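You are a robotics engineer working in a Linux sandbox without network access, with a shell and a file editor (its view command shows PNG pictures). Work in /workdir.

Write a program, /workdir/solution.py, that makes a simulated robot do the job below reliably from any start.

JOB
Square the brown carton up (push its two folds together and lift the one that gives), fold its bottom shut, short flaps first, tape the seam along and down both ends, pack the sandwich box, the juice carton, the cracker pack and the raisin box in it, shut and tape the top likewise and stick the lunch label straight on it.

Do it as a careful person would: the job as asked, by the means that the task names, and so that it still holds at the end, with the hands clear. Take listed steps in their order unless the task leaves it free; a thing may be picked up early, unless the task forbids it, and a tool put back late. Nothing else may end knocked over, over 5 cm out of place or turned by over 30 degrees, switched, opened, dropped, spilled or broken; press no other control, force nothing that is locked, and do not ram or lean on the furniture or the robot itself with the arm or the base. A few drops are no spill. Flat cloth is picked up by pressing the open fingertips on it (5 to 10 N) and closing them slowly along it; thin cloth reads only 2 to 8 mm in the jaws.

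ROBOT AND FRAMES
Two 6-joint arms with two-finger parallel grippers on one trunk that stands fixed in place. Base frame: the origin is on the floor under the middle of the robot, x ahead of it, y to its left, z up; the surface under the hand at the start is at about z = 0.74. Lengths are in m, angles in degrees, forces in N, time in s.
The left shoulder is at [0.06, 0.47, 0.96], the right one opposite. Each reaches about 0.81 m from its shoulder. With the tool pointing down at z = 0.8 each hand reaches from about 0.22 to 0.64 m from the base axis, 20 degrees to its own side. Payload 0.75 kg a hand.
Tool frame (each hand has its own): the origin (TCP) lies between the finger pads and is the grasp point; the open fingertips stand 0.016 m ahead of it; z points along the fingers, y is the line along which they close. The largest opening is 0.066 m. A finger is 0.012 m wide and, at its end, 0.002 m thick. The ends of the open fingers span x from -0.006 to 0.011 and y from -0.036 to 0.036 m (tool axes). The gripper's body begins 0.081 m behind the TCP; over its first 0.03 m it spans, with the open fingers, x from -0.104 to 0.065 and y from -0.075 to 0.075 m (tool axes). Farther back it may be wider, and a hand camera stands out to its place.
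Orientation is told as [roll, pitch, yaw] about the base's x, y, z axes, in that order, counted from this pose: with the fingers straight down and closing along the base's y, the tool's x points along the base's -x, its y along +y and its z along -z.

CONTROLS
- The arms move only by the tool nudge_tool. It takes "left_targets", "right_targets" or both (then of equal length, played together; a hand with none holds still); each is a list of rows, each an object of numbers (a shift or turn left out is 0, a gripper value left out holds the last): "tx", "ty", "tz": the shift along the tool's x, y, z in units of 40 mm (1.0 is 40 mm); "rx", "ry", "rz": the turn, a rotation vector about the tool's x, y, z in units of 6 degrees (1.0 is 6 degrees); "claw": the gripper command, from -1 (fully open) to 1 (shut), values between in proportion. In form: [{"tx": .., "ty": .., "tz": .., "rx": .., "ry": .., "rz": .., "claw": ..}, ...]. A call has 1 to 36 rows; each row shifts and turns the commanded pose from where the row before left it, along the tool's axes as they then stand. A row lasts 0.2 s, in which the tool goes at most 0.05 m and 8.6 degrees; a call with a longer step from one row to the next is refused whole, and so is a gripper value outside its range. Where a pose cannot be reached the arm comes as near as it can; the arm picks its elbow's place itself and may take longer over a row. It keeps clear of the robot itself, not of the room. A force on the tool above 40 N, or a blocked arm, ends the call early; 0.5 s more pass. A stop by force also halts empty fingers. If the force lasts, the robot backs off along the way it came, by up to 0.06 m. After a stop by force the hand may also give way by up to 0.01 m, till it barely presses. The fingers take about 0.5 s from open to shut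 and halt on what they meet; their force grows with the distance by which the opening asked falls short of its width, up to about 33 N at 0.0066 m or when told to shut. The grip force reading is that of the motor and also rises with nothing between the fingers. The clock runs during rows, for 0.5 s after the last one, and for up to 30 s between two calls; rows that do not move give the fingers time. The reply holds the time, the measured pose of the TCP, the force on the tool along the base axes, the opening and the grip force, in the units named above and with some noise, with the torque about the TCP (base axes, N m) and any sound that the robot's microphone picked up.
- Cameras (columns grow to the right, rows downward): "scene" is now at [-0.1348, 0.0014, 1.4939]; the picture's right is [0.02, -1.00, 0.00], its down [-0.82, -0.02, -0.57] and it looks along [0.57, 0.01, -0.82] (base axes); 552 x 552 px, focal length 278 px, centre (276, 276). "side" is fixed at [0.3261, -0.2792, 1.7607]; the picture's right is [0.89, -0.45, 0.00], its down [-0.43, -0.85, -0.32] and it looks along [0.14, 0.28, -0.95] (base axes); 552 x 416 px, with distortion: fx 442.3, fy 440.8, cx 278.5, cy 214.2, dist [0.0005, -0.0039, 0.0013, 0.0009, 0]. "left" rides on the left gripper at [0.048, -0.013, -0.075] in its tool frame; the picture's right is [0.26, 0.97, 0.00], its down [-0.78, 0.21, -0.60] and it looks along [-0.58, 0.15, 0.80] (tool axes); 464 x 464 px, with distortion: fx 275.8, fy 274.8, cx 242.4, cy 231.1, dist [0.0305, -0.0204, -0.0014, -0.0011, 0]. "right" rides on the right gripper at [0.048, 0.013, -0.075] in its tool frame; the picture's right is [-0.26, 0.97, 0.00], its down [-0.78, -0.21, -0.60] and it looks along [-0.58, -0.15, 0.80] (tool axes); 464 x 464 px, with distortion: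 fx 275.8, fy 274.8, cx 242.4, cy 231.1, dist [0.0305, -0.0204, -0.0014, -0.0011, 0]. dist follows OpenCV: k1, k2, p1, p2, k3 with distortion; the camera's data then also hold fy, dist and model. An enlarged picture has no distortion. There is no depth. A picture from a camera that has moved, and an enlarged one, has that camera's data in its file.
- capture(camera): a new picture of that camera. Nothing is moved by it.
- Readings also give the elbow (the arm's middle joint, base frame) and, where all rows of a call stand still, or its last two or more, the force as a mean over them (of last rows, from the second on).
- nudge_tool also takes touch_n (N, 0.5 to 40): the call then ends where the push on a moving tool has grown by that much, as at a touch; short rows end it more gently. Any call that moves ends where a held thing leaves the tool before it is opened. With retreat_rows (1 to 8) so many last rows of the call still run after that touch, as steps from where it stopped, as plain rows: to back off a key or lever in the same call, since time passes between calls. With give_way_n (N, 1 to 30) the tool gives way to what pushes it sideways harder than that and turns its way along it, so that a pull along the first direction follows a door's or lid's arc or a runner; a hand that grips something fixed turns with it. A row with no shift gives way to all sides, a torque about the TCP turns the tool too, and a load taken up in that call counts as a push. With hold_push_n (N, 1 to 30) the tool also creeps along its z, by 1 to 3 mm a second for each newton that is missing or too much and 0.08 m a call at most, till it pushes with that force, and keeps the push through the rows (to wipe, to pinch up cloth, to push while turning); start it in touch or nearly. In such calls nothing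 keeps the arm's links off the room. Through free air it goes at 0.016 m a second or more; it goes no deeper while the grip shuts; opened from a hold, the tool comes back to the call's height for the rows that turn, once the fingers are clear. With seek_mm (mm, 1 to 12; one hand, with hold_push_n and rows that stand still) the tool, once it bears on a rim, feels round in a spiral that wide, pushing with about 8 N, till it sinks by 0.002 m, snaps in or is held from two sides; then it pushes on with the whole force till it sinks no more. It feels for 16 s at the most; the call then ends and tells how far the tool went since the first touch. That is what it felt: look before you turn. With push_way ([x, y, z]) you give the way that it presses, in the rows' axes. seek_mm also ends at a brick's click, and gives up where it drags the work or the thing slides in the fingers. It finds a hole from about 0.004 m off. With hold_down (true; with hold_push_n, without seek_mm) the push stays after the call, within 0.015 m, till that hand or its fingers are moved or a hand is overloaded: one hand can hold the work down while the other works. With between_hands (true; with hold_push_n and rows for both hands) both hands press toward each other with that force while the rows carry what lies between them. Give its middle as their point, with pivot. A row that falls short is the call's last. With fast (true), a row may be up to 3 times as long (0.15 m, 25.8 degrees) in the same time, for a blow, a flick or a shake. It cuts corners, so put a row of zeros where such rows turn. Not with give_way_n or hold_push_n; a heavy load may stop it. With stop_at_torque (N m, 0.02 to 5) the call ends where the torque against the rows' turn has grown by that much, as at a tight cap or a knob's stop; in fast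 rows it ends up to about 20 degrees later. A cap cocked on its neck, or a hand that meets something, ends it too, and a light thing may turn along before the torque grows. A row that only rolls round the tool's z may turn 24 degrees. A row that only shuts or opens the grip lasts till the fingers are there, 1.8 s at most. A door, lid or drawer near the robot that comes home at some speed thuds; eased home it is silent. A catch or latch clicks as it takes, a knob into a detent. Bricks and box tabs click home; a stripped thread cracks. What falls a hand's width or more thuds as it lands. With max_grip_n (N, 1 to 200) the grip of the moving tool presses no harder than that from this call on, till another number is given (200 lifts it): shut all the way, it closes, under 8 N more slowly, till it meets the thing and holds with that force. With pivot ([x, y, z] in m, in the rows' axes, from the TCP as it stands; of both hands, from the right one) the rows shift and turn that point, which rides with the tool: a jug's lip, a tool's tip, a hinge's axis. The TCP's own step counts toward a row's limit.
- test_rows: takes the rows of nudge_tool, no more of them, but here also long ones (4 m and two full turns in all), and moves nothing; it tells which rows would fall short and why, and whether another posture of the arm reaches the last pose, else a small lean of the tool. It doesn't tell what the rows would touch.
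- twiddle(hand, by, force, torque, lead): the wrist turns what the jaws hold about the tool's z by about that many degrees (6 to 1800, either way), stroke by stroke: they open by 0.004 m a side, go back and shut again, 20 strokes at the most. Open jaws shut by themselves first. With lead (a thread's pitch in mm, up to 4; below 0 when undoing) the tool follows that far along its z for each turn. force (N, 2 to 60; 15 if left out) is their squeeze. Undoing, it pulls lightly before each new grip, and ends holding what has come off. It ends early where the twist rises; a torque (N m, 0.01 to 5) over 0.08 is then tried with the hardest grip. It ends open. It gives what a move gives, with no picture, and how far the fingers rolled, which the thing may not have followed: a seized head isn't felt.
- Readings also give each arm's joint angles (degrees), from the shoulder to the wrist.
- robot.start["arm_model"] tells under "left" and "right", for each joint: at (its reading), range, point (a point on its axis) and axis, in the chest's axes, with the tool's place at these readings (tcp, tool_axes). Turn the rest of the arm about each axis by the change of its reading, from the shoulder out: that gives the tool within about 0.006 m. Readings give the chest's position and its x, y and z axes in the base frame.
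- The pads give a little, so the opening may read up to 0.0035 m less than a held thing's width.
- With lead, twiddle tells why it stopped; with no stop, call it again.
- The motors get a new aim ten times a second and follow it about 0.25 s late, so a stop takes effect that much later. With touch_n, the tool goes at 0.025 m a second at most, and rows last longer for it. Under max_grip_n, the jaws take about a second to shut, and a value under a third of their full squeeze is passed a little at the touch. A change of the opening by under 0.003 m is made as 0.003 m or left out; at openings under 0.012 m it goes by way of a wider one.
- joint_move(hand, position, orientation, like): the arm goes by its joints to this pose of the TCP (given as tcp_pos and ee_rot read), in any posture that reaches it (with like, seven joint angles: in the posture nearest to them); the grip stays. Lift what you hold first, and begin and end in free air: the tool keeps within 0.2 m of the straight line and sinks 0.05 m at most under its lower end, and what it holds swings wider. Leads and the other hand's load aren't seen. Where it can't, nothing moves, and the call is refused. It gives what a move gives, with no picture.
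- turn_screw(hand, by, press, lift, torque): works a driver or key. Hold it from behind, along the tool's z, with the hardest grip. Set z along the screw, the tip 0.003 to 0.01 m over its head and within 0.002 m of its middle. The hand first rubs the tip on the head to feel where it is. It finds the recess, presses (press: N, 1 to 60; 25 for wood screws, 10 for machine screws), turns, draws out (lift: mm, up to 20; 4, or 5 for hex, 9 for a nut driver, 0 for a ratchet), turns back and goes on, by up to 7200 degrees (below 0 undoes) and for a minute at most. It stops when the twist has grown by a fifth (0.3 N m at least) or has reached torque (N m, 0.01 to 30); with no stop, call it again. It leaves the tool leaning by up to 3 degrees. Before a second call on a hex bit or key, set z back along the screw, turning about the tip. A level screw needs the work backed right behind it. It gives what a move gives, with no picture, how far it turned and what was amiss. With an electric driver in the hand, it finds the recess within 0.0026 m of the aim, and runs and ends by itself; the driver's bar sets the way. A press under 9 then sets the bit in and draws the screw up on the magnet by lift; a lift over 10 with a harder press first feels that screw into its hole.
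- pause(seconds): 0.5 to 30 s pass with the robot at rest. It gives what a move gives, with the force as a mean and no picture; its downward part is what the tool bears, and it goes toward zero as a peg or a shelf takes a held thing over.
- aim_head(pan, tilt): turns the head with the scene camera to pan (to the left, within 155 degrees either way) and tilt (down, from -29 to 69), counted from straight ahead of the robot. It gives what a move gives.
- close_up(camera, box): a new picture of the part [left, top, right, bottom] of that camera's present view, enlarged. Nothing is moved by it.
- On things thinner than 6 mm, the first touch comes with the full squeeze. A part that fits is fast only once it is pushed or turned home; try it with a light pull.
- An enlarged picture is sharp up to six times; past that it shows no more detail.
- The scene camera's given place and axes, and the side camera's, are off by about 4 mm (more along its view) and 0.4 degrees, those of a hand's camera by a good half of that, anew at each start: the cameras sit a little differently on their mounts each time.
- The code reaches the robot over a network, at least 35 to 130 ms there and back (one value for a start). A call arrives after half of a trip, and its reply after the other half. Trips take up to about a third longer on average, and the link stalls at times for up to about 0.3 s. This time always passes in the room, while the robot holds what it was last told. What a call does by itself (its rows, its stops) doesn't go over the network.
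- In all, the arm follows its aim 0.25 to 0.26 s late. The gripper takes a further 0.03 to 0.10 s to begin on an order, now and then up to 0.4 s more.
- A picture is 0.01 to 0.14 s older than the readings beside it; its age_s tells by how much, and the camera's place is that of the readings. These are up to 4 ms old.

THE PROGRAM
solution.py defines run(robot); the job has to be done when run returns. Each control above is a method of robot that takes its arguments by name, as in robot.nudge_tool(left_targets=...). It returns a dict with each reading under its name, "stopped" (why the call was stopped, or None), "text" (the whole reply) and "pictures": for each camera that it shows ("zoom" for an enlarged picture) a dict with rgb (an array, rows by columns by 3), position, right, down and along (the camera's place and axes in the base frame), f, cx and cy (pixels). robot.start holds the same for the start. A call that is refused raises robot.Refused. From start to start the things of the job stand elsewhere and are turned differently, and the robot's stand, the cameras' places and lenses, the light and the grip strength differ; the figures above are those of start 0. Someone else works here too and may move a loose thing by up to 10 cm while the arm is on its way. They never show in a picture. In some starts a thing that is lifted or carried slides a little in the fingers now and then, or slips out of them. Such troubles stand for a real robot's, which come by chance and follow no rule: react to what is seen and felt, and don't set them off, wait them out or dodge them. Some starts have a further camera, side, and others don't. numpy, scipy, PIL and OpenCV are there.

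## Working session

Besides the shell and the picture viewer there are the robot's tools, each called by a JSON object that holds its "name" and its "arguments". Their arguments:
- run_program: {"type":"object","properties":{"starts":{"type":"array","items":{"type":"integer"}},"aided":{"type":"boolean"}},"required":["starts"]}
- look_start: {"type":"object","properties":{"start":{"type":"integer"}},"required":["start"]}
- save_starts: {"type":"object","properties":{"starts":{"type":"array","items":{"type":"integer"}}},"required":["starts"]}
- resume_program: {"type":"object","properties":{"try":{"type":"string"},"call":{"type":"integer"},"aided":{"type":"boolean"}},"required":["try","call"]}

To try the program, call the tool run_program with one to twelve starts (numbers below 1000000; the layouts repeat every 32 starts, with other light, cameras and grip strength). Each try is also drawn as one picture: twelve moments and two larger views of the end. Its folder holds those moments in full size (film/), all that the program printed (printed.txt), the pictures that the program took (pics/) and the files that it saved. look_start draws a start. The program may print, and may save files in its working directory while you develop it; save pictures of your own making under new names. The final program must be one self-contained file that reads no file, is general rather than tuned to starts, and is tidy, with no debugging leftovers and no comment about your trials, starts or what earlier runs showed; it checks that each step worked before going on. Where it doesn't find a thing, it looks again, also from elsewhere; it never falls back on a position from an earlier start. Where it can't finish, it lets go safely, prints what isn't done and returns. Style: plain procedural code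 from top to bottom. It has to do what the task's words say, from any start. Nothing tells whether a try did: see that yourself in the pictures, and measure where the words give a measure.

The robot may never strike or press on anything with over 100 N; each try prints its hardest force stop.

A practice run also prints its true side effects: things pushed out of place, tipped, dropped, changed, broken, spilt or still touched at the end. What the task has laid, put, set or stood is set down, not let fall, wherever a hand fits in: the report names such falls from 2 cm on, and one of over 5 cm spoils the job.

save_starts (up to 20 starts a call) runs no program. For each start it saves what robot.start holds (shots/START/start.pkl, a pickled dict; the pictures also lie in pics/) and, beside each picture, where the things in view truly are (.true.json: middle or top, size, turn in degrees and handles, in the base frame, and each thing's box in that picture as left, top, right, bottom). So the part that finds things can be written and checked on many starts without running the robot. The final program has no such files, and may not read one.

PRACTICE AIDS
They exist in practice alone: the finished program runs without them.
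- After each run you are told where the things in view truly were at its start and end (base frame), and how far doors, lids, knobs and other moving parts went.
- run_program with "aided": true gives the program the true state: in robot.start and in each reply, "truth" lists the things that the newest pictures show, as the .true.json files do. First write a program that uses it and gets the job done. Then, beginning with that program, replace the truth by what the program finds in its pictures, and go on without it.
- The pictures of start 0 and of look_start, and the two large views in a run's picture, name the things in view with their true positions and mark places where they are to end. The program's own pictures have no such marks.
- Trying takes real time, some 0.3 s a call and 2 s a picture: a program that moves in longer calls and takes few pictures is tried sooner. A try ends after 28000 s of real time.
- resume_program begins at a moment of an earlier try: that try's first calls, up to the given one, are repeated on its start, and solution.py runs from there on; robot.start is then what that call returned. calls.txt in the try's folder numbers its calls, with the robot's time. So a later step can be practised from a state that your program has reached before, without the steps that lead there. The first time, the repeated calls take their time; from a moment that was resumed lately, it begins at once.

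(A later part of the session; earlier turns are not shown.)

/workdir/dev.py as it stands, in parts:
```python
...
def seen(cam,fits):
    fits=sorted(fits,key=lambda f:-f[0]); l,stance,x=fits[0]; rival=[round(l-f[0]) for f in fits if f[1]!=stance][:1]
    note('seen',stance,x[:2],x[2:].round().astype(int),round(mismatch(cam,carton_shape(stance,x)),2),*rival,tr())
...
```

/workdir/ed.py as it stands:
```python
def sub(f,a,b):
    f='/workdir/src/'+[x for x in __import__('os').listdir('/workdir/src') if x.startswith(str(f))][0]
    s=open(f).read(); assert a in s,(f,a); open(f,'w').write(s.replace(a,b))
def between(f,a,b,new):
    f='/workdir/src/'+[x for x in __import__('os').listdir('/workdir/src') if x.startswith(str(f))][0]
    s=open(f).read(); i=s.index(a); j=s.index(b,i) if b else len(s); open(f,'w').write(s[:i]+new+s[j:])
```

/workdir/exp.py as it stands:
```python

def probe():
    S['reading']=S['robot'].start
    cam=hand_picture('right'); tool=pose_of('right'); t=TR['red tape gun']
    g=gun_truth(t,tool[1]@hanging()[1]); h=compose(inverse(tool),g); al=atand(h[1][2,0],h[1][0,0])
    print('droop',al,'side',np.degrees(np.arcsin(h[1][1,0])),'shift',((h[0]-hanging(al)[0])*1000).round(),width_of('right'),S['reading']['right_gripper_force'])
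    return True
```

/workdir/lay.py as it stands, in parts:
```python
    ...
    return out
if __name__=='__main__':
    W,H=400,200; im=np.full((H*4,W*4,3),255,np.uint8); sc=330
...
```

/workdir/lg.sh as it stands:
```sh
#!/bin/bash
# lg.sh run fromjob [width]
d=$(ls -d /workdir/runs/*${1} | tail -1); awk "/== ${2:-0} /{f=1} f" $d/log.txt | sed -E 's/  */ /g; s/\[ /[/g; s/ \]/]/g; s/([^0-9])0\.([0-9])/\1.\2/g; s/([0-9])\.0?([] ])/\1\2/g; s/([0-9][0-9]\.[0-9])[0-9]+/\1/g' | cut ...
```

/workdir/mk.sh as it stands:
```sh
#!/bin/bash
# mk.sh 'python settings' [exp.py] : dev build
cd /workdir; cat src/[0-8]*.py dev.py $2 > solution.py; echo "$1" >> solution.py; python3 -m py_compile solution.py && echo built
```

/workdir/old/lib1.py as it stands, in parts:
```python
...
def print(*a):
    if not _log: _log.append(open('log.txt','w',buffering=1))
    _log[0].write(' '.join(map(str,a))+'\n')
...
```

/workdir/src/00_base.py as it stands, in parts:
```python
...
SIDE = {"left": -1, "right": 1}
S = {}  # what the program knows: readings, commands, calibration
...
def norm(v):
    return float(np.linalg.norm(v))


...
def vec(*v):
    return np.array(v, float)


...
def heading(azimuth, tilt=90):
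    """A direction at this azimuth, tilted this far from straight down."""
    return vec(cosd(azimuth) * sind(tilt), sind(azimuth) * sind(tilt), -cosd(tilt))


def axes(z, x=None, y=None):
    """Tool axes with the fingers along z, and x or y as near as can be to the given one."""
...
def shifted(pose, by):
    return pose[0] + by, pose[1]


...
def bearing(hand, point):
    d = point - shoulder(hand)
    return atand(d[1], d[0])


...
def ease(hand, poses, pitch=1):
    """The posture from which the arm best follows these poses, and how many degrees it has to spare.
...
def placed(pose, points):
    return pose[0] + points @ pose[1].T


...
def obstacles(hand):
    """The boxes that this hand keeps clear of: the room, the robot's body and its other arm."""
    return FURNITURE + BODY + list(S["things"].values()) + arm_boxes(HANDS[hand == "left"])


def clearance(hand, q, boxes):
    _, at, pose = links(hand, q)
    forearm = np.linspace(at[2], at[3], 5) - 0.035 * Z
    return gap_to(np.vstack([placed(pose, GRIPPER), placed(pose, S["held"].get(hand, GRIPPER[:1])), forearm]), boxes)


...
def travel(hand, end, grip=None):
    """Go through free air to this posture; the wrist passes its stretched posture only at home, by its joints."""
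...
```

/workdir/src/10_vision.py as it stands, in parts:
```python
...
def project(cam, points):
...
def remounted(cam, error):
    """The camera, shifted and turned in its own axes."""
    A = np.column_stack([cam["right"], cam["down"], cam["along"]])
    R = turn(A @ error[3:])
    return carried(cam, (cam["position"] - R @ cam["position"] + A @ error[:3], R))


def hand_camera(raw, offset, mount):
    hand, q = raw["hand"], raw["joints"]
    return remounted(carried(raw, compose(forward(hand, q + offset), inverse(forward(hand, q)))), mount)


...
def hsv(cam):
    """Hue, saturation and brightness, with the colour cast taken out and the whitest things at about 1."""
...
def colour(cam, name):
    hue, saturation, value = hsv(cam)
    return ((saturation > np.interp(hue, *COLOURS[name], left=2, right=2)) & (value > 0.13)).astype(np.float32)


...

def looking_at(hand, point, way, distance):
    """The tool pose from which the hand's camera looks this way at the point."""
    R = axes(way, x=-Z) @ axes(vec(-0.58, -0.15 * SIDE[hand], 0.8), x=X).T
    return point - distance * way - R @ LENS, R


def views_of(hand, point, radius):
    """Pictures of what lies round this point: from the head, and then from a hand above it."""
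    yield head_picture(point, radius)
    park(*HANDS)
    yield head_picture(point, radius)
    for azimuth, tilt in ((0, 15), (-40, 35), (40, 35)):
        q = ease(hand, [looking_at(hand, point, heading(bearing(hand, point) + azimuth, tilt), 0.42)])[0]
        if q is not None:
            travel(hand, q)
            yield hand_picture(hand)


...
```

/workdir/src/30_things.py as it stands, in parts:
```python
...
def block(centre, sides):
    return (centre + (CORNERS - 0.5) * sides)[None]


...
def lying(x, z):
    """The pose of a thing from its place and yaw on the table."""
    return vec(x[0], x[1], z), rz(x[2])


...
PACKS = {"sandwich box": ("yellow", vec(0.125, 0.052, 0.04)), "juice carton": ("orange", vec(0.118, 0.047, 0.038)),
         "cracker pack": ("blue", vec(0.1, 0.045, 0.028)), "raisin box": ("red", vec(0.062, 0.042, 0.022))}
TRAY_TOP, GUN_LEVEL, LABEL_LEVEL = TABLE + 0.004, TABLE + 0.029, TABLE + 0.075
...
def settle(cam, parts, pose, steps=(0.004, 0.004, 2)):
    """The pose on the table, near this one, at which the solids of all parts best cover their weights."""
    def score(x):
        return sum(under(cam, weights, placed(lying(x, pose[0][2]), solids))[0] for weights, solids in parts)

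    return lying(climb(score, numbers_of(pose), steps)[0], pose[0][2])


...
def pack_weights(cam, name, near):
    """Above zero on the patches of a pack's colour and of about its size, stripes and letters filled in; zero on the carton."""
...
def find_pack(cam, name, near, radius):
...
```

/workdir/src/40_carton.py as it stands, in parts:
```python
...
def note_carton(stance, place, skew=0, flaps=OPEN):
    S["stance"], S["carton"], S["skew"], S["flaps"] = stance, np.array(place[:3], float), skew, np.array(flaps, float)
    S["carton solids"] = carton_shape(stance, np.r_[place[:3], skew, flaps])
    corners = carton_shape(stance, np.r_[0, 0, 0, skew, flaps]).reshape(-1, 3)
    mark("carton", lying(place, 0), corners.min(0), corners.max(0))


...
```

View /workdir/v/a.png

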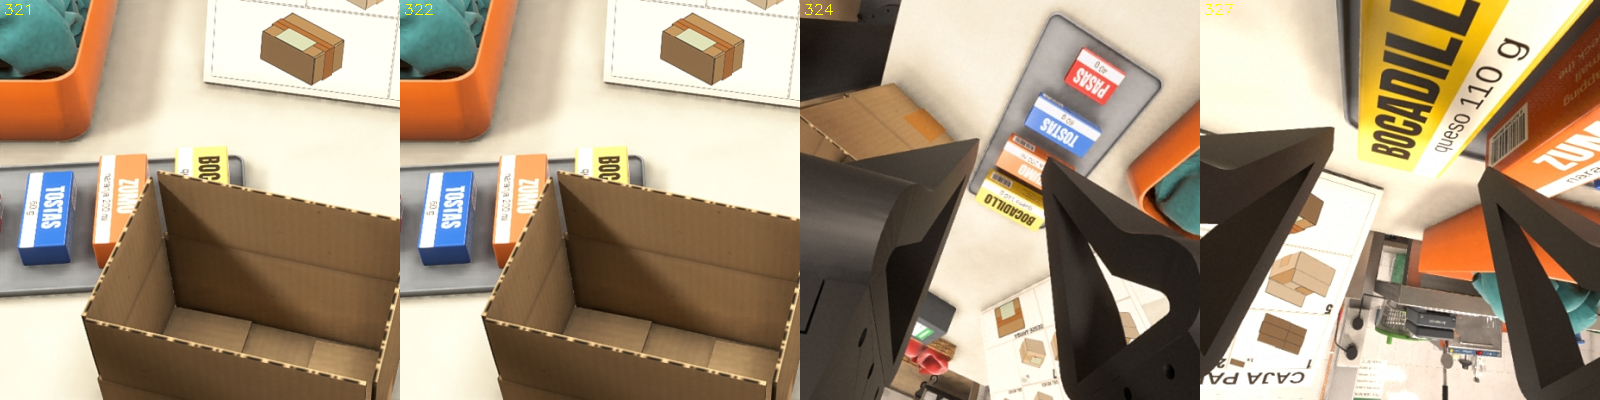

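```bash
cd /workdir && sed -n 1,285p src/10_vision.py
```

```text
# ----------------------------------------------------------------- cameras

LENS = vec(0.048, 0, -0.075)  # about where a hand's camera sits in its tool frame


def project(cam, points):
    d = np.asarray(points, float) - cam["position"]
    depth = np.maximum(d @ cam["along"], 0.01)
    x, y = d @ cam["right"] / depth, d @ cam["down"] / depth
    if cam.get("dist") is not None:
        k1, k2, p1, p2, _ = cam["dist"]
        r = np.minimum(x * x + y * y, 1.5)
        gain = 1 + k1 * r + k2 * r * r
        x, y = x * gain + 2 * p1 * x * y + p2 * (r + 2 * x * x), y * gain + p1 * (r + 2 * y * y) + 2 * p2 * x * y
    return np.stack([cam["cx"] + cam["f"] * x, cam["cy"] + cam.get("fy", cam["f"]) * y], -1)


def ray(cam, pixels):
    pixels = np.asarray(pixels, float)
    x = x0 = (pixels[..., 0] - cam["cx"]) / cam["f"]
    y = y0 = (pixels[..., 1] - cam["cy"]) / cam.get("fy", cam["f"])
    if cam.get("dist") is not None:
        k1, k2, p1, p2, _ = cam["dist"]
        for _ in range(3):
            r = x * x + y * y
            gain = 1 + k1 * r + k2 * r * r
            x, y = (x0 - 2 * p1 * x * y - p2 * (r + 2 * x * x)) / gain, (y0 - p1 * (r + 2 * y * y) - 2 * p2 * x * y) / gain
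    return np.multiply.outer(x, cam["right"]) + np.multiply.outer(y, cam["down"]) + cam["along"]


def on_level(cam, pixels, z):
    d = ray(cam, pixels)
    return cam["position"] + d * ((z - cam["position"][2]) / d[..., 2])[..., None]


def carried(cam, by):
    """The camera, moved by a rigid motion."""
    turned = {k: by[1] @ cam[k] for k in ("right", "down", "along")}
    return dict(cam, position=by[0] + by[1] @ cam["position"], **turned)


def remounted(cam, error):
    """The camera, shifted and turned in its own axes."""
    A = np.column_stack([cam["right"], cam["down"], cam["along"]])
    R = turn(A @ error[3:])
    return carried(cam, (cam["position"] - R @ cam["position"] + A @ error[:3], R))


def hand_camera(raw, offset, mount):
    hand, q = raw["hand"], raw["joints"]
    return remounted(carried(raw, compose(forward(hand, q + offset), inverse(forward(hand, q)))), mount)


def raw_hand_picture(hand):
    picture = call("capture", camera=hand)["pictures"][hand]
    return dict(picture, hand=hand, joints=read_joints(hand))


def hand_picture(hand):
    return hand_camera(raw_hand_picture(hand), S["offset"][hand], S["mount"][hand])


def aim_head(pan, tilt):
    call("aim_head", pan=pan, tilt=tilt)
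    S["view"] = call("capture", camera="scene")["pictures"]["scene"]


def raw_head_picture(point, radius):
    view = S["view"]
    half = int(np.clip(radius * view["f"] / ((point - view["position"]) @ view["along"]), 20, 270))
    u, v = np.clip(project(view, point), half, np.array(view["rgb"].shape[1::-1]) - half).astype(int).tolist()
    return call("close_up", camera="scene", box=[u - half, v - half, u + half, v + half])["pictures"]["zoom"]


def head_picture(point, radius):
    """An enlarged picture from the head of what lies round this point."""
    return remounted(raw_head_picture(point, radius), S["head"])


def shades(cam):
    """Per pixel: how far red outweighs blue, how far it outweighs green, and the brightness."""
    if "shades" not in cam:
        f = cv2.GaussianBlur(cam["rgb"].astype(np.float32), (0, 0), 0.7)
        total = f.sum(2) + 12
        cam["shades"] = (f[..., 0] - f[..., 2]) / total, (f[..., 0] - f[..., 1]) / total, total / 3
    return cam["shades"]


def slab(origin, a, b, c):
    return origin + CORNERS @ np.array([a, b, c])


def cover(cam, solids):
    """The pixels that those of these convex solids take up that lie before the camera."""
    mask = np.zeros(cam["rgb"].shape[:2], np.uint8)
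    for solid in solids[((solids - cam["position"]) @ cam["along"]).min(1) > 0.02]:
        hull = cv2.convexHull(np.clip(np.round((project(cam, solid) - 0.5) * 8), -3e4, 3e4).astype(np.int32))
        cv2.fillConvexPoly(mask, hull, 1, shift=3)
    return mask > 0


def grown(mask, by):
    kernel = cv2.getStructuringElement(cv2.MORPH_ELLIPSE, (2 * abs(by) + 1,) * 2)
    return (cv2.dilate if by > 0 else cv2.erode)(mask.astype(np.uint8), kernel) > 0


def outline(cam, solids, spacing=5):
    """Points on the outline of the solids: a function that gives them in space, their pixels and their normals."""
    height, width = cam["rgb"].shape[:2]
    sides, owner, part, normals = [], [], [], []
    for k, corners in enumerate(project(cam, solids)):
        hull = cv2.convexHull(corners.astype(np.float32), returnPoints=False).ravel()
        a = corners[hull]
        d = np.roll(a, -1, 0) - a
        length = np.linalg.norm(d, axis=1) + 1e-9
        n = np.c_[d[:, 1], -d[:, 0]] / length[:, None]
        n *= np.sign(((a - corners.mean(0)) * n).sum(1))[:, None]
        sides.append((n, (a * n).sum(1)))
        for i, count in enumerate((np.minimum(length, 600) / spacing).astype(int)):
            owner += [(k, hull[i], hull[(i + 1) % len(hull)])] * count
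            part += [(j + 0.5) / count for j in range(count)]
            normals += [n[i]] * count
    owner, part, normals = np.array(owner, int).reshape(-1, 3), np.array(part)[:, None], np.array(normals).reshape(-1, 2)

    def in_space(s):
        return s[owner[:, 0], owner[:, 1]] * (1 - part) + s[owner[:, 0], owner[:, 2]] * part

    pixels = project(cam, in_space(solids))
    keep = (pixels.min(1) > 3) & (pixels[:, 0] < width - 3) & (pixels[:, 1] < height - 3)
    for k, (n, reach) in enumerate(sides):
        keep &= (((pixels + 0.4 * normals) @ n.T - reach).max(1) > 0) | (owner[:, 0] == k)
    owner, part = owner[keep], part[keep]
    return in_space, pixels[keep], normals[keep]


def edge_offsets(inside, usable, pixels, normals, reach):
    """How far along each normal `inside` turns negative, and whether it does so within reach."""
    s = np.arange(-reach - 3, reach + 3.01, 0.5)
    at = pixels[:, None] + normals[:, None] * s[None, :, None] - 0.5
    at = [at[..., 1], at[..., 0]]
    v = map_coordinates(inside, at, order=1, mode="nearest")
    ok = map_coordinates(usable.astype(np.float32), at, order=1) > 0.9
    here, there = v[:, 6:-7], v[:, 7:-6]
    edge = (here > 0) & (there <= 0) & (v[:, :-13] > 0) & (v[:, 13:] < 0) & ok[:, :-13] & ok[:, 13:] & ok[:, 6:-7]
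    offset = s[6:-7] + 0.5 * here / np.maximum(here - there, 1e-6)
    best = np.arange(len(v)), np.where(edge, np.abs(offset), 1e3).argmin(1)
    return offset[best], edge[best]


def fit_outlines(views, start, spread, reaches, mean=None):
    """Adjust numbers till model outlines lie on the edges seen.

    A view is (model, inside, usable, numbers): model(x) gives a camera and solids and depends on x[numbers].
    Returns the numbers and, per view, the share and the count of outline points that found their edge.
    """
    x, spread = np.array(start, float), np.array(spread, float)
    mean = x.copy() if mean is None else mean
    for reach in reaches:
        blocks = []
        for model, inside, usable, numbers in views:
            in_space, pixels, normals = outline(*model(x))
            offset, found = edge_offsets(inside, usable, pixels, normals, reach)
            slopes = np.zeros((len(pixels), len(x)))
            for i in numbers:
                cam, solids = model(x + np.eye(len(x))[i] * spread[i] / 100)
                slopes[:, i] = ((project(cam, in_space(solids)) - pixels) * normals).sum(1) * 100
            blocks.append((slopes[found], offset[found], usable[pixels[:, 1].astype(int), pixels[:, 0].astype(int)].sum()))
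        J, r, d = np.vstack([b[0] for b in blocks]), np.concatenate([b[1] for b in blocks]), np.zeros(len(x))
        for _ in range(8):
            w = 1 / (1 + ((r - J @ d) / max(0.8, reach / 6)) ** 2) ** 2 / 9
            d = np.linalg.solve(J.T @ (J * w[:, None]) + np.eye(len(x)), J.T @ (w * r) - (x - mean) / spread)
        x += d * spread
    hits = np.array([(np.abs(offset - slopes @ d) < 1.8).sum() for slopes, offset, _ in blocks])
    return x, hits / np.maximum([b[2] for b in blocks], 1), hits


def past_deck(cam):
    """The pixels in which the robot's own deck does not hide the table."""
    return on_level(cam, np.dstack(np.indices(cam["rgb"].shape[:2])[::-1]), DECK[2])[..., 0] > DECK[0] + 0.004


def card_colour(cam, solids):
    """`inside` and `usable` for brown card, from the colours on and round the solids."""
    warm, red, light = shades(cam)
    body = cover(cam, solids)
    on = body & (light > 0.45 * np.percentile(light, 85))
    if on.sum() < 50:
        return np.full(warm.shape, -1, np.float32), np.zeros(warm.shape, bool)
    level = np.median(light[on])
    around = grown(body, 30) & ~body & (light > 0.9 * level)
    plain = np.percentile(warm[around], 30) if around.any() else 0.03
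    card = max(np.median(warm[on]), plain + 0.05)
    return warm - (card + plain) / 2, (light > 0.4 * level) & (red < np.median(red[on]) + 0.09) & past_deck(cam)


def plan_view(cam, centre, half, z, scale):
    """The picture redrawn from above for things at height z, and the place of each of its pixels."""
    dy, dx = np.meshgrid(np.arange(half[1], -half[1], -scale), np.arange(half[0], -half[0], -scale))
    places = np.dstack([centre[0] + dx, centre[1] + dy, np.full_like(dx, z)])
    at = (project(cam, places) - 0.5).astype(np.float32)
    return {"rgb": cv2.remap(cam["rgb"], at[..., 0], at[..., 1], cv2.INTER_LINEAR)}, places


def blobs(mask, least):
    count, labels, stats, _ = cv2.connectedComponentsWithStats(mask.astype(np.uint8), connectivity=4)
    order = sorted(range(1, count), key=lambda k: -stats[k, cv2.CC_STAT_AREA])
    return [labels == k for k in order if stats[k, cv2.CC_STAT_AREA] >= least]


def bounding_box(points):
    """Middle, long side, short side and the long side's direction of the least rectangle round these places."""
    (x, y), (a, b), angle = cv2.minAreaRect((points[:, :2] * 1000).astype(np.float32))
    return vec(x, y, 0) / 1000, max(a, b) / 1000, min(a, b) / 1000, angle if a >= b else angle + 90


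# the range of hues, and the least saturation at each of them
COLOURS = {"red": ((-16, 11), (0.28, 0.28)), "orange": ((12, 28), (0.33, 0.33)), "yellow": ((34, 42, 46, 76), (0.62, 0.55, 0.14, 0.14)),
           "blue": ((-155, -125), (0.27, 0.27)), "green": ((105, 160), (0.25, 0.25)), "tape": ((20, 40), (0.56, 0.56)),
           "card": ((20, 46), (0.2, 0.2))}


def hsv(cam):
    """Hue, saturation and brightness, with the colour cast taken out and the whitest things at about 1."""
    if "hsv" not in cam:
        f = cv2.GaussianBlur(cam["rgb"].astype(np.float32), (0, 0), 0.7) + 1
        top, light = f.max(2), np.percentile(f.max(2), 90)
        plain = (f.min(2) > 0.75 * top) & (top > 0.5 * light) & (top < 250)
        white = np.median(f[plain] / top[plain, None], 0) if plain.sum() > 500 else np.ones(3)
        hue, saturation, value = cv2.split(cv2.cvtColor((f / white / light).astype(np.float32), cv2.COLOR_RGB2HSV))
        cam["hsv"] = wrap(hue), saturation, value
    return cam["hsv"]


def colour(cam, name):
    hue, saturation, value = hsv(cam)
    return ((saturation > np.interp(hue, *COLOURS[name], left=2, right=2)) & (value > 0.13)).astype(np.float32)


def under(cam, weights, solids):
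    """The sum of the weights over the pixels that these convex solids take up, and the count of those pixels."""
    points = project(cam, solids) - 0.5
    low = np.clip(np.floor(points.min((0, 1))), 0, weights.shape[::-1]).astype(int)
    high = np.clip(np.ceil(points.max((0, 1))) + 1, 0, weights.shape[::-1]).astype(int)
    if np.any(high <= low):
        return 0.0, 1
    mask = np.zeros((high - low)[::-1], np.uint8)
    for corners in np.clip(np.round((points - low) * 8), -3e4, 3e4).astype(np.int32):
        cv2.fillConvexPoly(mask, cv2.convexHull(corners), 1, shift=3)
    count = cv2.countNonZero(mask)
    return cv2.mean(weights[low[1]:high[1], low[0]:high[0]], mask)[0] * count, max(count, 1)


def share(cam, weights, solids):
    total, count = under(cam, weights, solids)
    return total / count


def climb(score, start, steps, rounds=5):
    """The numbers near the start that score best, by a pattern search with ever smaller steps."""
    x, best = np.array(start, float), score(np.array(start, float))
    for size in 0.5 ** np.arange(rounds):
        for _ in range(12):
            before = best
            for d in np.diag(steps)[np.array(steps) > 0] * size:
                for sign in (1, -1):
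                    value = score(x + sign * d)
                    if value > best:
                        x, best = x + sign * d, value
                        break
            if best == before:
                break
    return x, best


def scattered(cam, mask, near, radius, spacing):
    """Places round this one and level with it, so far apart, that are seen on the mask."""
    offsets = np.arange(-radius, radius + 1e-6, spacing)
    plan = near + np.stack(np.meshgrid(offsets, offsets, [0]), -1).reshape(-1, 3)
    at = project(cam, plan) - 0.5
    return plan[(map_coordinates(mask, [at[:, 1], at[:, 0]], order=1) > 0.5) & (np.linalg.norm(plan - near, axis=1) <= radius)]


def best_of(score, starts, steps, keep=3):
```

```bash
cd /workdir && grep -n "views_of\|looking_at" src/*.py | cut -c1-200; cat > _e.py <<'E'
from ed import *
sub('10','''def looking_at(hand, point, way, distance):
    """The tool pose from which the hand's camera looks this way at the point."""
    R = axes(way, x=-Z) @ axes(vec(-0.58, -0.15 * SIDE[hand], 0.8), x=X).T
''','''def looking_at(hand, point, way, distance, dip=0.725):
    """The tool pose from which the hand's camera sees the point this way, at this slope toward the fingers."""
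    R = axes(way, x=-Z) @ axes(vec(-dip, -0.26 * dip * SIDE[hand], 1), x=X).T
''')
sub('10','''    for azimuth, tilt in ((0, 15), (-40, 35), (40, 35)):
        q = ease(hand, [looking_at(hand, point, heading(bearing(hand, point) + azimuth, tilt), 0.42)])[0]
        if q is not None:
            travel(hand, q)
''','''    for distance, (azimuth, tilt) in product((0.42, 0.32), ((0, 20), (-40, 35), (40, 35))):
        q = ease(hand, [looking_at(hand, point, heading(bearing(hand, point) + azimuth, tilt), distance, 0.33)])[0]
        if q is not None and clearance(hand, q, obstacles(hand)) > 0.02:
            travel(hand, q, None if hand in S["held"] else 0.066)
''')
E
python3 _e.py; ./mk.sh "RESUME=('103_start102',10);WATCH=('down',)"
```

```text
src/10_vision.py:290:def looking_at(hand, point, way, distance):
src/10_vision.py:296:def views_of(hand, point, radius):
src/10_vision.py:302:        q = ease(hand, [looking_at(hand, point, heading(bearing(hand, point) + azimuth, tilt), 0.42)])[0]
src/10_vision.py:309:    for cam in views_of(hand, point, radius):
src/55_tape.py:255:    views = [looking_at("right", end, heading(S["carton"][2] + azimuth, tilt), 0.24) for azimuth in (120, 140, 160) for tilt in (35, 50)]
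built
```

{"name": "resume_program", "arguments": {"try": "103_start102", "call": 317, "aided": true}}

```text
start 102: the program ran to its end; ended at 1227 s after 335 calls; force stops 0; side effects: none; picture: runs/104_start102/film.png
truly, at the start (base frame, m): brown carton middle [0.469, -0.058, 0.742], turned -111.0 degrees; sandwich box middle [0.574, 0.123, 0.764], turned -175.0 degrees; brown carton inside top [0.428, -0.042, 0.818], turned -111.0 degrees; juice carton middle [0.568, 0.201, 0.763], turned -175.0 degrees; cracker pack middle [0.561, 0.274, 0.758], turned -175.0 degrees; raisin box middle [0.556, 0.344, 0.755], turned -175.0 degrees; lunch label middle [0.558, -0.362, 0.815], turned -98.0 degrees; brown carton back bottom flap middle [0.333, -0.166, 0.751], turned to 0.0 degrees (shut 90.0, open 0.0); brown carton front bottom flap middle [0.386, -0.026, 0.742], turned to 0.0 degrees (shut 90.0, open 0.0); brown carton left bottom flap middle [0.4, 0.001, 0.748], turned to 0.0 degrees (shut 90.0, open 0.0); brown carton back wall middle [0.416, -0.198, 0.751], turned to 178.0 degrees (shut 90.0, open 0.0); brown carton left wall middle [0.48, -0.029, 0.748], turned to 2.0 degrees (shut 90.0, open 0.0); lunch tray middle [0.565, 0.231, 0.745], turned -175.0 degrees; brown carton back top flap middle [0.499, -0.229, 0.751], turned to 0.0 degrees (shut 90.0, open 0.0); brown carton front top flap middle [0.552, -0.089, 0.742], turned to 0.0 degrees (shut 90.0, open 0.0); brown carton left top flap middle [0.559, -0.059, 0.748], turned to 0.0 degrees (shut 90.0, open 0.0)
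truly, at the end (base frame, m): brown carton middle [0.399, 0.016, 0.792], turned -29.0 degrees; sandwich box middle [0.312, -0.012, 0.767], turned 58.0 degrees; brown carton inside top [0.362, -0.051, 0.748], turned -29.0 degrees; juice carton middle [0.426, -0.072, 0.766], turned 58.0 degrees; cracker pack middle [0.372, -0.043, 0.757], turned -121.0 degrees; raisin box middle [0.381, -0.026, 0.782], turned -119.0 degrees; lunch label middle [0.355, -0.069, 0.845], turned -119.0 degrees; red tape gun middle [0.395, -0.453, 0.769], turned -81.0 degrees; brown carton back wall middle [0.329, -0.121, 0.792], turned to 91.9 degrees (shut 90.0, open 0.0); brown carton back top flap middle [0.347, -0.087, 0.843], turned to 90.2 degrees (shut 90.0, open 0.0)
truly, parts that move: brown carton back bottom flap turns from 90 (shut) to 0 (open) degrees: 0 at the start, 0 to 90.4 on the way, 90 at the end; brown carton front bottom flap turns from 90 (shut) to 0 (open) degrees: 0 at the start, -1.3 to 90.3 on the way, 90 at the end; brown carton left bottom flap turns from 90 (shut) to 0 (open) degrees: 0 at the start, 0 to 134.4 on the way, 89.7 at the end; brown carton back wall turns from 90 (shut) to 0 (open) degrees: 178 at the start, 45 to 178 on the way, 91.9 at the end; brown carton left wall turns from 90 (shut) to 0 (open) degrees: 2 at the start, 2 to 135 on the way, 88.1 at the end; brown carton back top flap turns from 90 (shut) to 0 (open) degrees: 0 at the start, -1.8 to 90.3 on the way, 90.2 at the end; brown carton front top flap turns from 90 (shut) to 0 (open) degrees: 0 at the start, -0.2 to 90.4 on the way, 90.2 at the end; brown carton left top flap turns from 90 (shut) to 0 (open) degrees: 0 at the start, 0 to 123 on the way, 89.9 at the end
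Starting the step anew, since the left hand cannot reach [0.694 0.377 0.778].
Starting the step anew, since the juice carton has been moved.
Starting the step anew, since the left hand cannot reach [0.711 0.306 0.781].
Starting the step anew, since the juice carton is not to be seen.
Starting the step anew, since the juice carton has been moved.
The carton is packed, taped and labelled.
```

```bash
cd /workdir && ./lg.sh 104_start102 10 150 | head -52; ls runs/104_start102/pics/*.png | xargs -n1 basename | head -30 | tr '\n' ' '
```

```text
[317] == 10 pack juice carton t=642 cpu=1
[318] seen upright [.356 .061] [82 -2 2 2 3 0] .020 | m[.353 .064 .792] y-97 t90 lw=88
[319] inside juice carton .000
[329] grasps 14813.9
[329] place [.375 .28 245] .650
[329] TROUBLE the left hand cannot reach [.694 .377 .778]
[338] seen upright [.356 .061] [82 -2 1 2 3 0] .020 | m[.353 .064 .792] y-97 t90 lw=88
[339] inside juice carton .000
[340] grasps 10905.9
[340] place [.375 .28 65] .650
[345] pack [-20 -3.75 0] -1.000 .205
[345] TROUBLE the juice carton has been moved
[356] seen upright [.356 .061] [82 -2 1 2 3 0] .020 | m[.353 .064 .792] y-97 t90 lw=88
[357] inside juice carton .001
[365] grasps 20512.3
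[365] place [.375 .28 65] .650
[365] TROUBLE the left hand cannot reach [.711 .306 .781]
[374] seen upright [.356 .061] [82 -2 1 2 3 0] .020 | m[.353 .064 .792] y-97 t90 lw=88
[375] inside juice carton .000
[383] TROUBLE the juice carton is not to be seen
[391] seen upright [.356 .061] [82 -2 1 2 3 0] .020 | m[.353 .064 .792] y-97 t90 lw=88
[392] inside juice carton .000
[400] grasps 1650.1
[400] place [.375 .28 65] .650
[403] pack [-17.5 -1 0] -2.125 .484
[406] width .047
[414] seen upright [.356 .061] [82 -2 1 2 3 0] .030 | m[.353 .064 .792] y-97 t90 lw=88
[415] inside juice carton .000
[416] grasps .671
[419] pack [-21 -55.5 0] 4.375 .201
[419] TROUBLE the juice carton has been moved
[428] seen upright [.356 .061] [82 -2 1 2 3 0] .030 | m[.353 .064 .792] y-97 t90 lw=88
[429] inside juice carton .001
[430] grasps .673
[433] pack [-.5 -2.75 0] 2.375 .626
[436] width .047
[440] confirm [0 0 0] 0
[442] l p[.385 .009 .806] d[-.2 -.1 1.2] a.2 F[-1.9 2.1 2.6] w.0469 q[60 37 95 -48 20 97]
[446] seen upright [.356 .061] [82 -2 1 2 3 0] .020 | m[.353 .064 .792] y-97 t90 lw=88
[447] inside juice carton .856
[447] == 11 pack cracker pack t=849 cpu=18
[448] seen upright [.356 .061] [82 -2 1 2 3 0] .020 | m[.353 .064 .792] y-97 t90 lw=88
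[449] inside cracker pack .000
[450] grasps .056
[453] pack [-3.75 -.5 0] .750 .672
[456] width .044
[460] confirm [0 0 0] 0
[462] l p[.388 .055 .789] d[-.7 -2 1.5] a.4 F[.5 -.9 3.4] w.0438 q[61 39 93 -46 38 86]
[466] seen upright [.356 .061] [82 -2 1 2 3 -1] .020 | m[.353 .064 .792] y-97 t90 btf=-1 lw=88
[467] inside cracker pack .200
[467] == 12 pack raisin box t=880 cpu=21
[468] seen upright [.356 .061] [82 -2 1 2 3 -1] .020 | m[.353 .064 .792] y-97 t90 btf=-1 lw=88
361_zoom.png 362_zoom.png 363_zoom.png 364_zoom.png 365_zoom.png 367_left.png 369_left.png 372_left.png 374_left.png 383_zoom.png 384_zoom.png 385_zoom.png 390_left.png 402_zoom.png 403_zoom.png 404_zoom.png 405_zoom.png 407_left.png 409_left.png 411_left.png 421_zoom.png 422_zoom.png 423_zoom.png 424_zoom.png 426_left.png 428_left.png 430_left.png 438_zoom.png 439_zoom.png 440_zoom.png xargs: basename: terminated by signal 13
```

```bash
cd /workdir && cat > t21.py <<'E'
import glob,sys,json,pickle
for f in sorted(glob.glob('/workdir/src/[0-8]*.py')): exec(compile(open(f).read(),f,'exec'))
np.set_printoptions(precision=3,suppress=True,linewidth=200)
def load(run,n):
    f=glob.glob(f'runs/{run}/pics/{n}_*.png')[0]; j=json.load(open(f[:-3]+'json'))
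    cam={k:np.array(v) if isinstance(v,list) else v for k,v in j.items()}; cam['rgb']=cv2.imread(f)[...,::-1].copy(); return cam
run=sys.argv[1]; name=sys.argv[2]; ims=[];ms=[]
for n in sys.argv[3:]:
    cam=load(run,n); m=colour(cam,name); h,s,v=hsv(cam)
    ims.append(cv2.resize(cam['rgb'][...,::-1],(320,320))); ms.append(cv2.resize(np.dstack([m*255]*3).astype(np.uint8),(320,320)))
cv2.imwrite('v/a.png',np.vstack([np.hstack(ims),np.hstack(ms)]))
E
python3 t21.py 104_start102 orange 365 367 369 372 385
```

```text
(no output)
```

View /workdir/v/a.png

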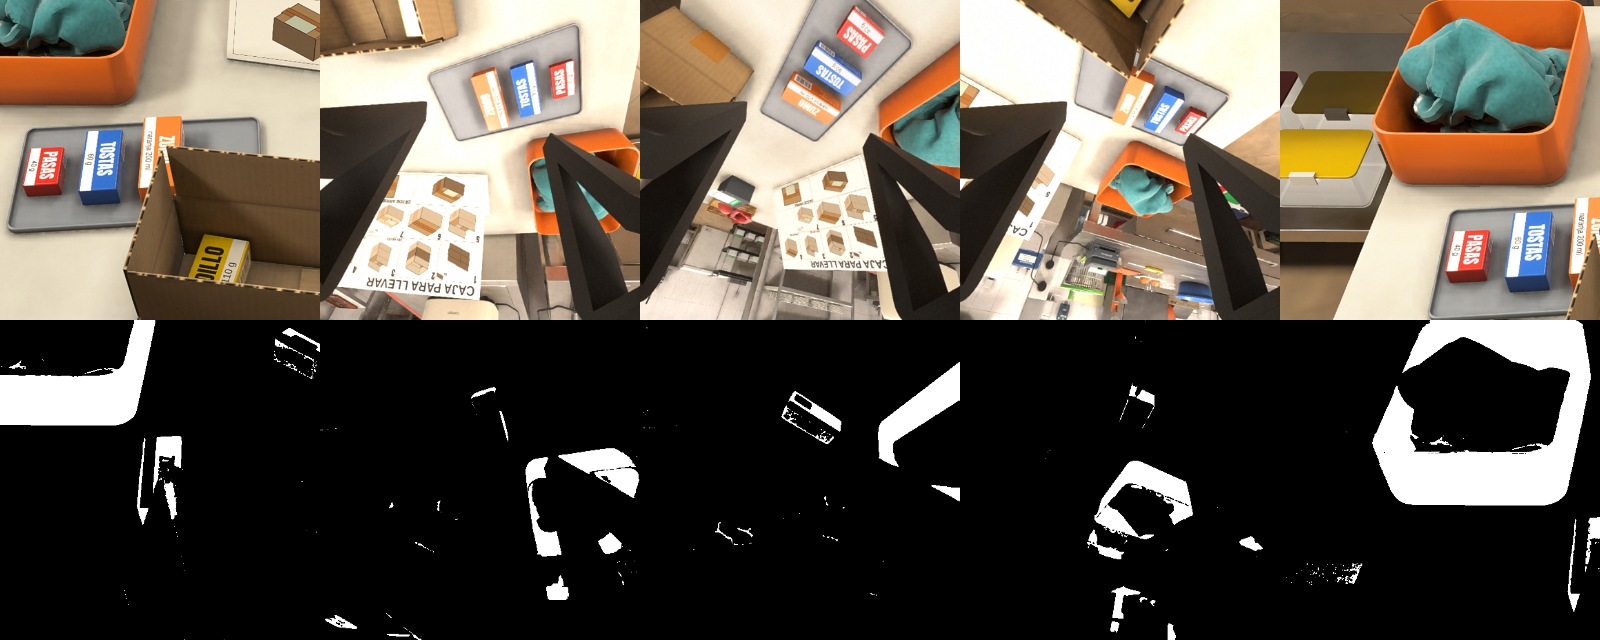

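```bash
cd /workdir && cat > t22.py <<'E'
import glob,sys,json,pickle
for f in sorted(glob.glob('/workdir/src/[0-8]*.py')): exec(compile(open(f).read(),f,'exec'))
np.set_printoptions(precision=2,suppress=True,linewidth=200)
def load(f):
    j=json.load(open(f[:-3]+'json'))
    cam={k:np.array(v) if isinstance(v,list) else v for k,v in j.items()}; cam['rgb']=cv2.imread(f)[...,::-1].copy(); return cam
for n,box in ((367,(158,85,172,120)),(369,(150,100,190,112)),(372,(162,88,182,108)),(365,(160,120,178,145))):
    cam=load(glob.glob(f'runs/104_start102/pics/{n}_*.png')[0]); k=cam['rgb'].shape[0]/320; l,t,r,b=(np.array(box)*k).astype(int)
    h,s,v=[a[t:b,l:r].ravel() for a in hsv(cam)]; m=s>np.percentile(s,50)
    print(n,'h',np.percentile(h[m],(10,50,90)),'s',np.percentile(s[m],(10,50,90)),'v',np.percentile(v[m],(10,50,90)),np.median(cam['rgb'][t:b,l:r].reshape(-1,3)[m],0))
E
python3 t22.py; cat pk.py | head -40; grep -n "head_picture\|\"orange\"" src/*.py | wc -l
```

```text
367 h [27.75 35.61 43.23] s [0.18 0.32 0.42] v [0.9  0.99 1.  ] [254. 199. 135.]
369 h [-144.58   27.34   29.64] s [0.11 0.29 0.5 ] v [0.85 0.98 1.12] [248. 182. 134.]
372 h [28.09 38.05 43.52] s [0.23 0.39 0.44] v [0.96 0.99 1.  ] [253. 198. 124.]
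365 h [25.85 26.03 26.17] s [0.72 0.73 0.73] v [1.09 1.09 1.09] [255. 142.  57.]
exec(open('src/00_base.py').read())
import itertools
def boxpts(x0,x1,y0,y1,z0,z1,n=6):
    return np.array(list(itertools.product(np.linspace(x0,x1,n),np.linspace(y0,y1,n),np.linspace(z0,z1,3))))/1000
d405=np.array([[x,y,z] for y in np.linspace(-22,22,3) for x,z in [(-104+t*38,-96-t*18) for t in np.linspace(0,1,8)]+[(-113,-117),(-108,-106),(-75,-137),(-50,-135),(-35,-130)]])/1000
G=np.vstack([boxpts(-20,20,-76,76,-98,-74),boxpts(45,65,-24,-4,-90,-70,3),d405,boxpts(-25,25,-35,35,-200,-98,3),boxpts(-25,25,-35,35,-150,-120,3)])
def dist(P):  # clearance to the walls+flaps (carton frame, z above table)
    out=[]
    for ax,h,top,other in((0,0.105,0.178,0.079),(1,0.075,0.182,0.109)):
        a=np.abs(P[:,ax]); dz=np.maximum(P[:,2]-top,0); da=np.where(a<h,h-a,np.where(dz>0,np.maximum(a-h-0.004,0),h-a))
        out.append(np.where(dz>0,np.hypot(da,dz),da))
    return np.minimum(*out)
for name,(l,b,h),u0,base in(('sand',(0.125,0.052,0.04),0.056,0.008),('juice',(0.118,0.047,0.038),-0.056,0.008),('crack',(0.1,0.045,0.028),0,0.008),('rais',(0.062,0.042,0.022),0,0.036)):
    res=[]
    for lp,tilt,sg,off,w0 in itertools.product((20,24,28),(0,4,8),(17,20) if u0 else (0,),l/2-vec(0.014,0.02,0.026,0.032),(-0.03,-0.02,-0.012,-0.006,-0.003,0)):
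        Rp=ry(-np.sign(u0)*sg)@rx(-tilt); C=(CORN:=np.array(list(itertools.product((-b/2,b/2),(-l/2,l/2),(-h/2,h/2)))))@Rp.T
        cz=base-C[:,2].min(); fall=cz-base-h/2
        if fall>0.016: continue
        c=vec(u0,w0,cz); R=axes(-Z*cosd(lp)-Y*sind(lp),x=Y); p,R=tip_at(vec(0,-off,h/2-0.013),R)
        p,R=compose((c,Rp),(p,R)); P=np.vstack([G@R.T+p,C+c])
        m=min(dist(P+dz*Z).min() for dz in np.arange(0,0.12,0.01)); res.append((float(round(m*1000,1)),-round(fall*1000),lp,tilt,sg,float(round(off,3)),w0))
    res.sort(reverse=True); print(name); [print('  ',r) for r in res[:4]]
    print('   flat:',[r for r in res if r[3]==0][:2])
17
```

```bash
cd /workdir && ls runs/104_start102/pics | head -8; ls runs/103_start48/pics/*.png | wc -l; du -sh runs; ls runs | wc -l; python3 - <<'E'
import pickle,glob,json
r=pickle.load(open('/workdir/runs/103_start48/rec.pkl','rb'))
print(len(r[1]), list(r[1])[:20]); print(sorted(x.split('/')[-1] for x in glob.glob('/workdir/runs/103_start48/pics/*.png'))[:20])
E
sed -n 1,14p runs/103_start48/calls.txt | tr '\n' ';'
```

```text
361_zoom.json
361_zoom.png
362_zoom.json
362_zoom.png
363_zoom.json
363_zoom.png
364_zoom.json
364_zoom.png
141
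11G	runs
181
137 [6, 7, 9, 11, 13, 16, 18, 22, 26, 28, 30, 32, 35, 37, 41, 45, 46, 47, 48, 49]
['000_left.png', '000_right.png', '000_scene.png', '000_side.png', '007_scene.png', '008_zoom.png', '010_left.png', '013_left.png', '015_left.png', '019_left.png', '022_left.png', '028_left.png', '033_zoom.png', '036_right.png', '038_right.png', '041_right.png', '045_right.png', '048_right.png', '054_right.png', '059_zoom.png']
1 0.8 s joint_move;2 2.6 s nudge_tool;3 3.4 s joint_move;4 6.8 s nudge_tool;5 7.9 s aim_head;6 8.0 s capture;7 8.0 s close_up;8 10.6 s nudge_tool;9 10.6 s capture;10 15.9 s nudge_tool;11 15.9 s capture;12 18.6 s nudge_tool;13 18.6 s capture;14 26.5 s nudge_tool;
```

```bash
cd /workdir && cat > t23.py <<'E'
import glob,sys,json,pickle,warnings
warnings.filterwarnings('ignore')
for f in sorted(glob.glob('/workdir/src/[0-8]*.py')): exec(compile(open(f).read(),f,'exec'))
np.set_printoptions(precision=3,suppress=True,linewidth=200)
def cases(first=85):
    for d in sorted(glob.glob('runs/*')):
        if int(d[5:8])<first: continue
        try: rec,pics,(head,off,mount)=pickle.load(open(d+'/rec.pkl','rb'))
        except Exception: continue
        fs=sorted(f for f in glob.glob(d+'/pics/*.png') if '/000_' not in f)
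        if not pics: continue
        fs=fs[-len(pics):]
        if len(fs)!=len(pics): continue
        for f,(n,(meta,truth,q)) in zip(fs,pics.items()):
            if not truth: continue
            T={x['name']:x for x in (truth['things'] if isinstance(truth,dict) else truth)}
            c=meta['cam']
            if c not in f: continue
            def cam(meta=meta,f=f,c=c,q=q):
                raw=dict(meta,rgb=cv2.imread(f)[...,::-1].copy())
                return remounted(raw,head) if c in('zoom','scene') else hand_camera(dict(raw,hand=c,joints=q[c]),off[c],mount[c])
            yield f,c,T,cam,meta
if __name__=='__main__':
    name=sys.argv[1]; S['carton solids']=np.zeros((0,8,3)); _colour=colour
    def new(cam,n):
        m=_colour(cam,n)
        if n=='orange':
            h,s,v=hsv(cam); m=np.maximum(m,(cam['rgb'][...,0]>=245)&(h>12)&(h<44)&(s>0.22)&(s<0.55))
        return m.astype(np.float32)
    res={}; seen={}
    for f,c,T,mk,meta in cases():
        t=T.get(name)
        if not t or c in('scene','right') or abs(t['centre'][2]-TRAY_TOP-PACKS[name][1][2]/2)>0.002 or t['centre'][1]<0.11: continue
        key=(f[:f.index('/pics')],c); 
        if seen.get(key,0)>=5: continue
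        cam=mk(); pose=lying((*t['centre'][:2],t['yaw']),t['centre'][2]); P=project(cam,placed(pose,block(0*X,PACKS[name][1]))); dist=norm(pose[0]-cam['position'])
        if c=='zoom' and (P.min()<0 or P.max()>cam['rgb'].shape[0]): continue
        if c=='left' and (dist>0.5 or P.mean(1).min()<60 or P.mean(1).max()>400): continue
        seen[key]=seen.get(key,0)+1; out=[]
        for colour in (_colour,new):
            if c=='left' and dist<0.2:
                w=pack_weights(cam,name,pose[0]); p=settle(cam,[(w,block(0*X,PACKS[name][1]))],shifted(pose,vec(.003,.003,0)))
            else: p=find_pack(cam,name,pose[0]+(0.01,0.01,0),0.14)
            out.append(999 if p is None else round(1000*norm((p[0]-pose[0])[:2])))
        k=c if c=='zoom' or dist>0.2 else 'close'; res.setdefault(k,[]).append(out)
        if (max(out)>8 and min(out)<999 and abs(out[0]-out[1])>3): print(f[5:],k,out,flush=True)
    for k,v in res.items():
        v=np.array(v); print(k,len(v),'ok<8',(v<8).sum(0),'none',(v==999).sum(0),'wrong',((v>20)&(v<999)).sum(0),'median',np.median(v,0))
E
time python3 t23.py "juice carton"
```

```text
103_start102/pics/032_zoom.png zoom [999, 7]
103_start102/pics/366_left.png left [999, 5]
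103_start102/pics/383_left.png left [999, 5]
104_start102/pics/369_left.png left [999, 6]
104_start102/pics/407_left.png left [999, 6]
zoom 125 ok<8 [100 101] none [21 20] wrong [0 0] median [5. 5.]
left 16 ok<8 [3 7] none [11  7] wrong [0 0] median [999.   12.5]
real	0m32.572s
user	0m32.001s
sys	0m0.866s
```

```bash
cd /workdir && python3 - <<'E'
s=open('t23.py').read()
s=s.replace("key=(f[:f.index('/pics')],c); \n        if seen.get(key,0)>=5: continue\n        cam=mk();","key=(f[:f.index('/pics')],c,c=='left' and norm(meta['position']-vec(*t['centre']))<0.2); \n        if seen.get(key,0)>=5: continue\n        cam=mk();")
s=s.replace("P.mean(1).min()<60 or P.mean(1).max()>400","dist>0.2 and (P.mean(1).min()<60 or P.mean(1).max()>400)")
s=s.replace("        if (max(out)>8 and","        if out[1]>12 and k!='zoom': BAD.append(cv2.resize(np.vstack([cv2.polylines(cam['rgb'][...,::-1].copy(),[cv2.convexHull(P[0].astype(np.int32))],1,(0,255,0),1),np.dstack([255*new(cam,PACKS[name][0])]*3).astype(np.uint8)]),(200,400)))\n        if (max(out)>8 and")
s=s.replace("res={}; seen={}","res={}; seen={}; BAD=[]")
s+="    BAD=BAD[:16]; BAD+=[BAD[0]*0]*(-len(BAD)%8); cv2.imwrite('v/a.png',np.vstack([np.hstack(BAD[i:i+8]) for i in range(0,len(BAD),8)]))\n"
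open('t23.py','w').write(s)
E
python3 t23.py "juice carton"
```

```text
103_start102/pics/032_zoom.png zoom [999, 7]
103_start102/pics/366_left.png left [999, 5]
103_start102/pics/383_left.png left [999, 5]
103_start102/pics/485_left.png close [12, 20]
104_start102/pics/369_left.png left [999, 6]
104_start102/pics/407_left.png left [999, 6]
zoom 125 ok<8 [100 101] none [21 20] wrong [0 0] median [5. 5.]
close 46 ok<8 [24 24] none [0 0] wrong [13 13] median [6.5 6.5]
left 16 ok<8 [3 7] none [11  7] wrong [0 0] median [999.   12.5]
```

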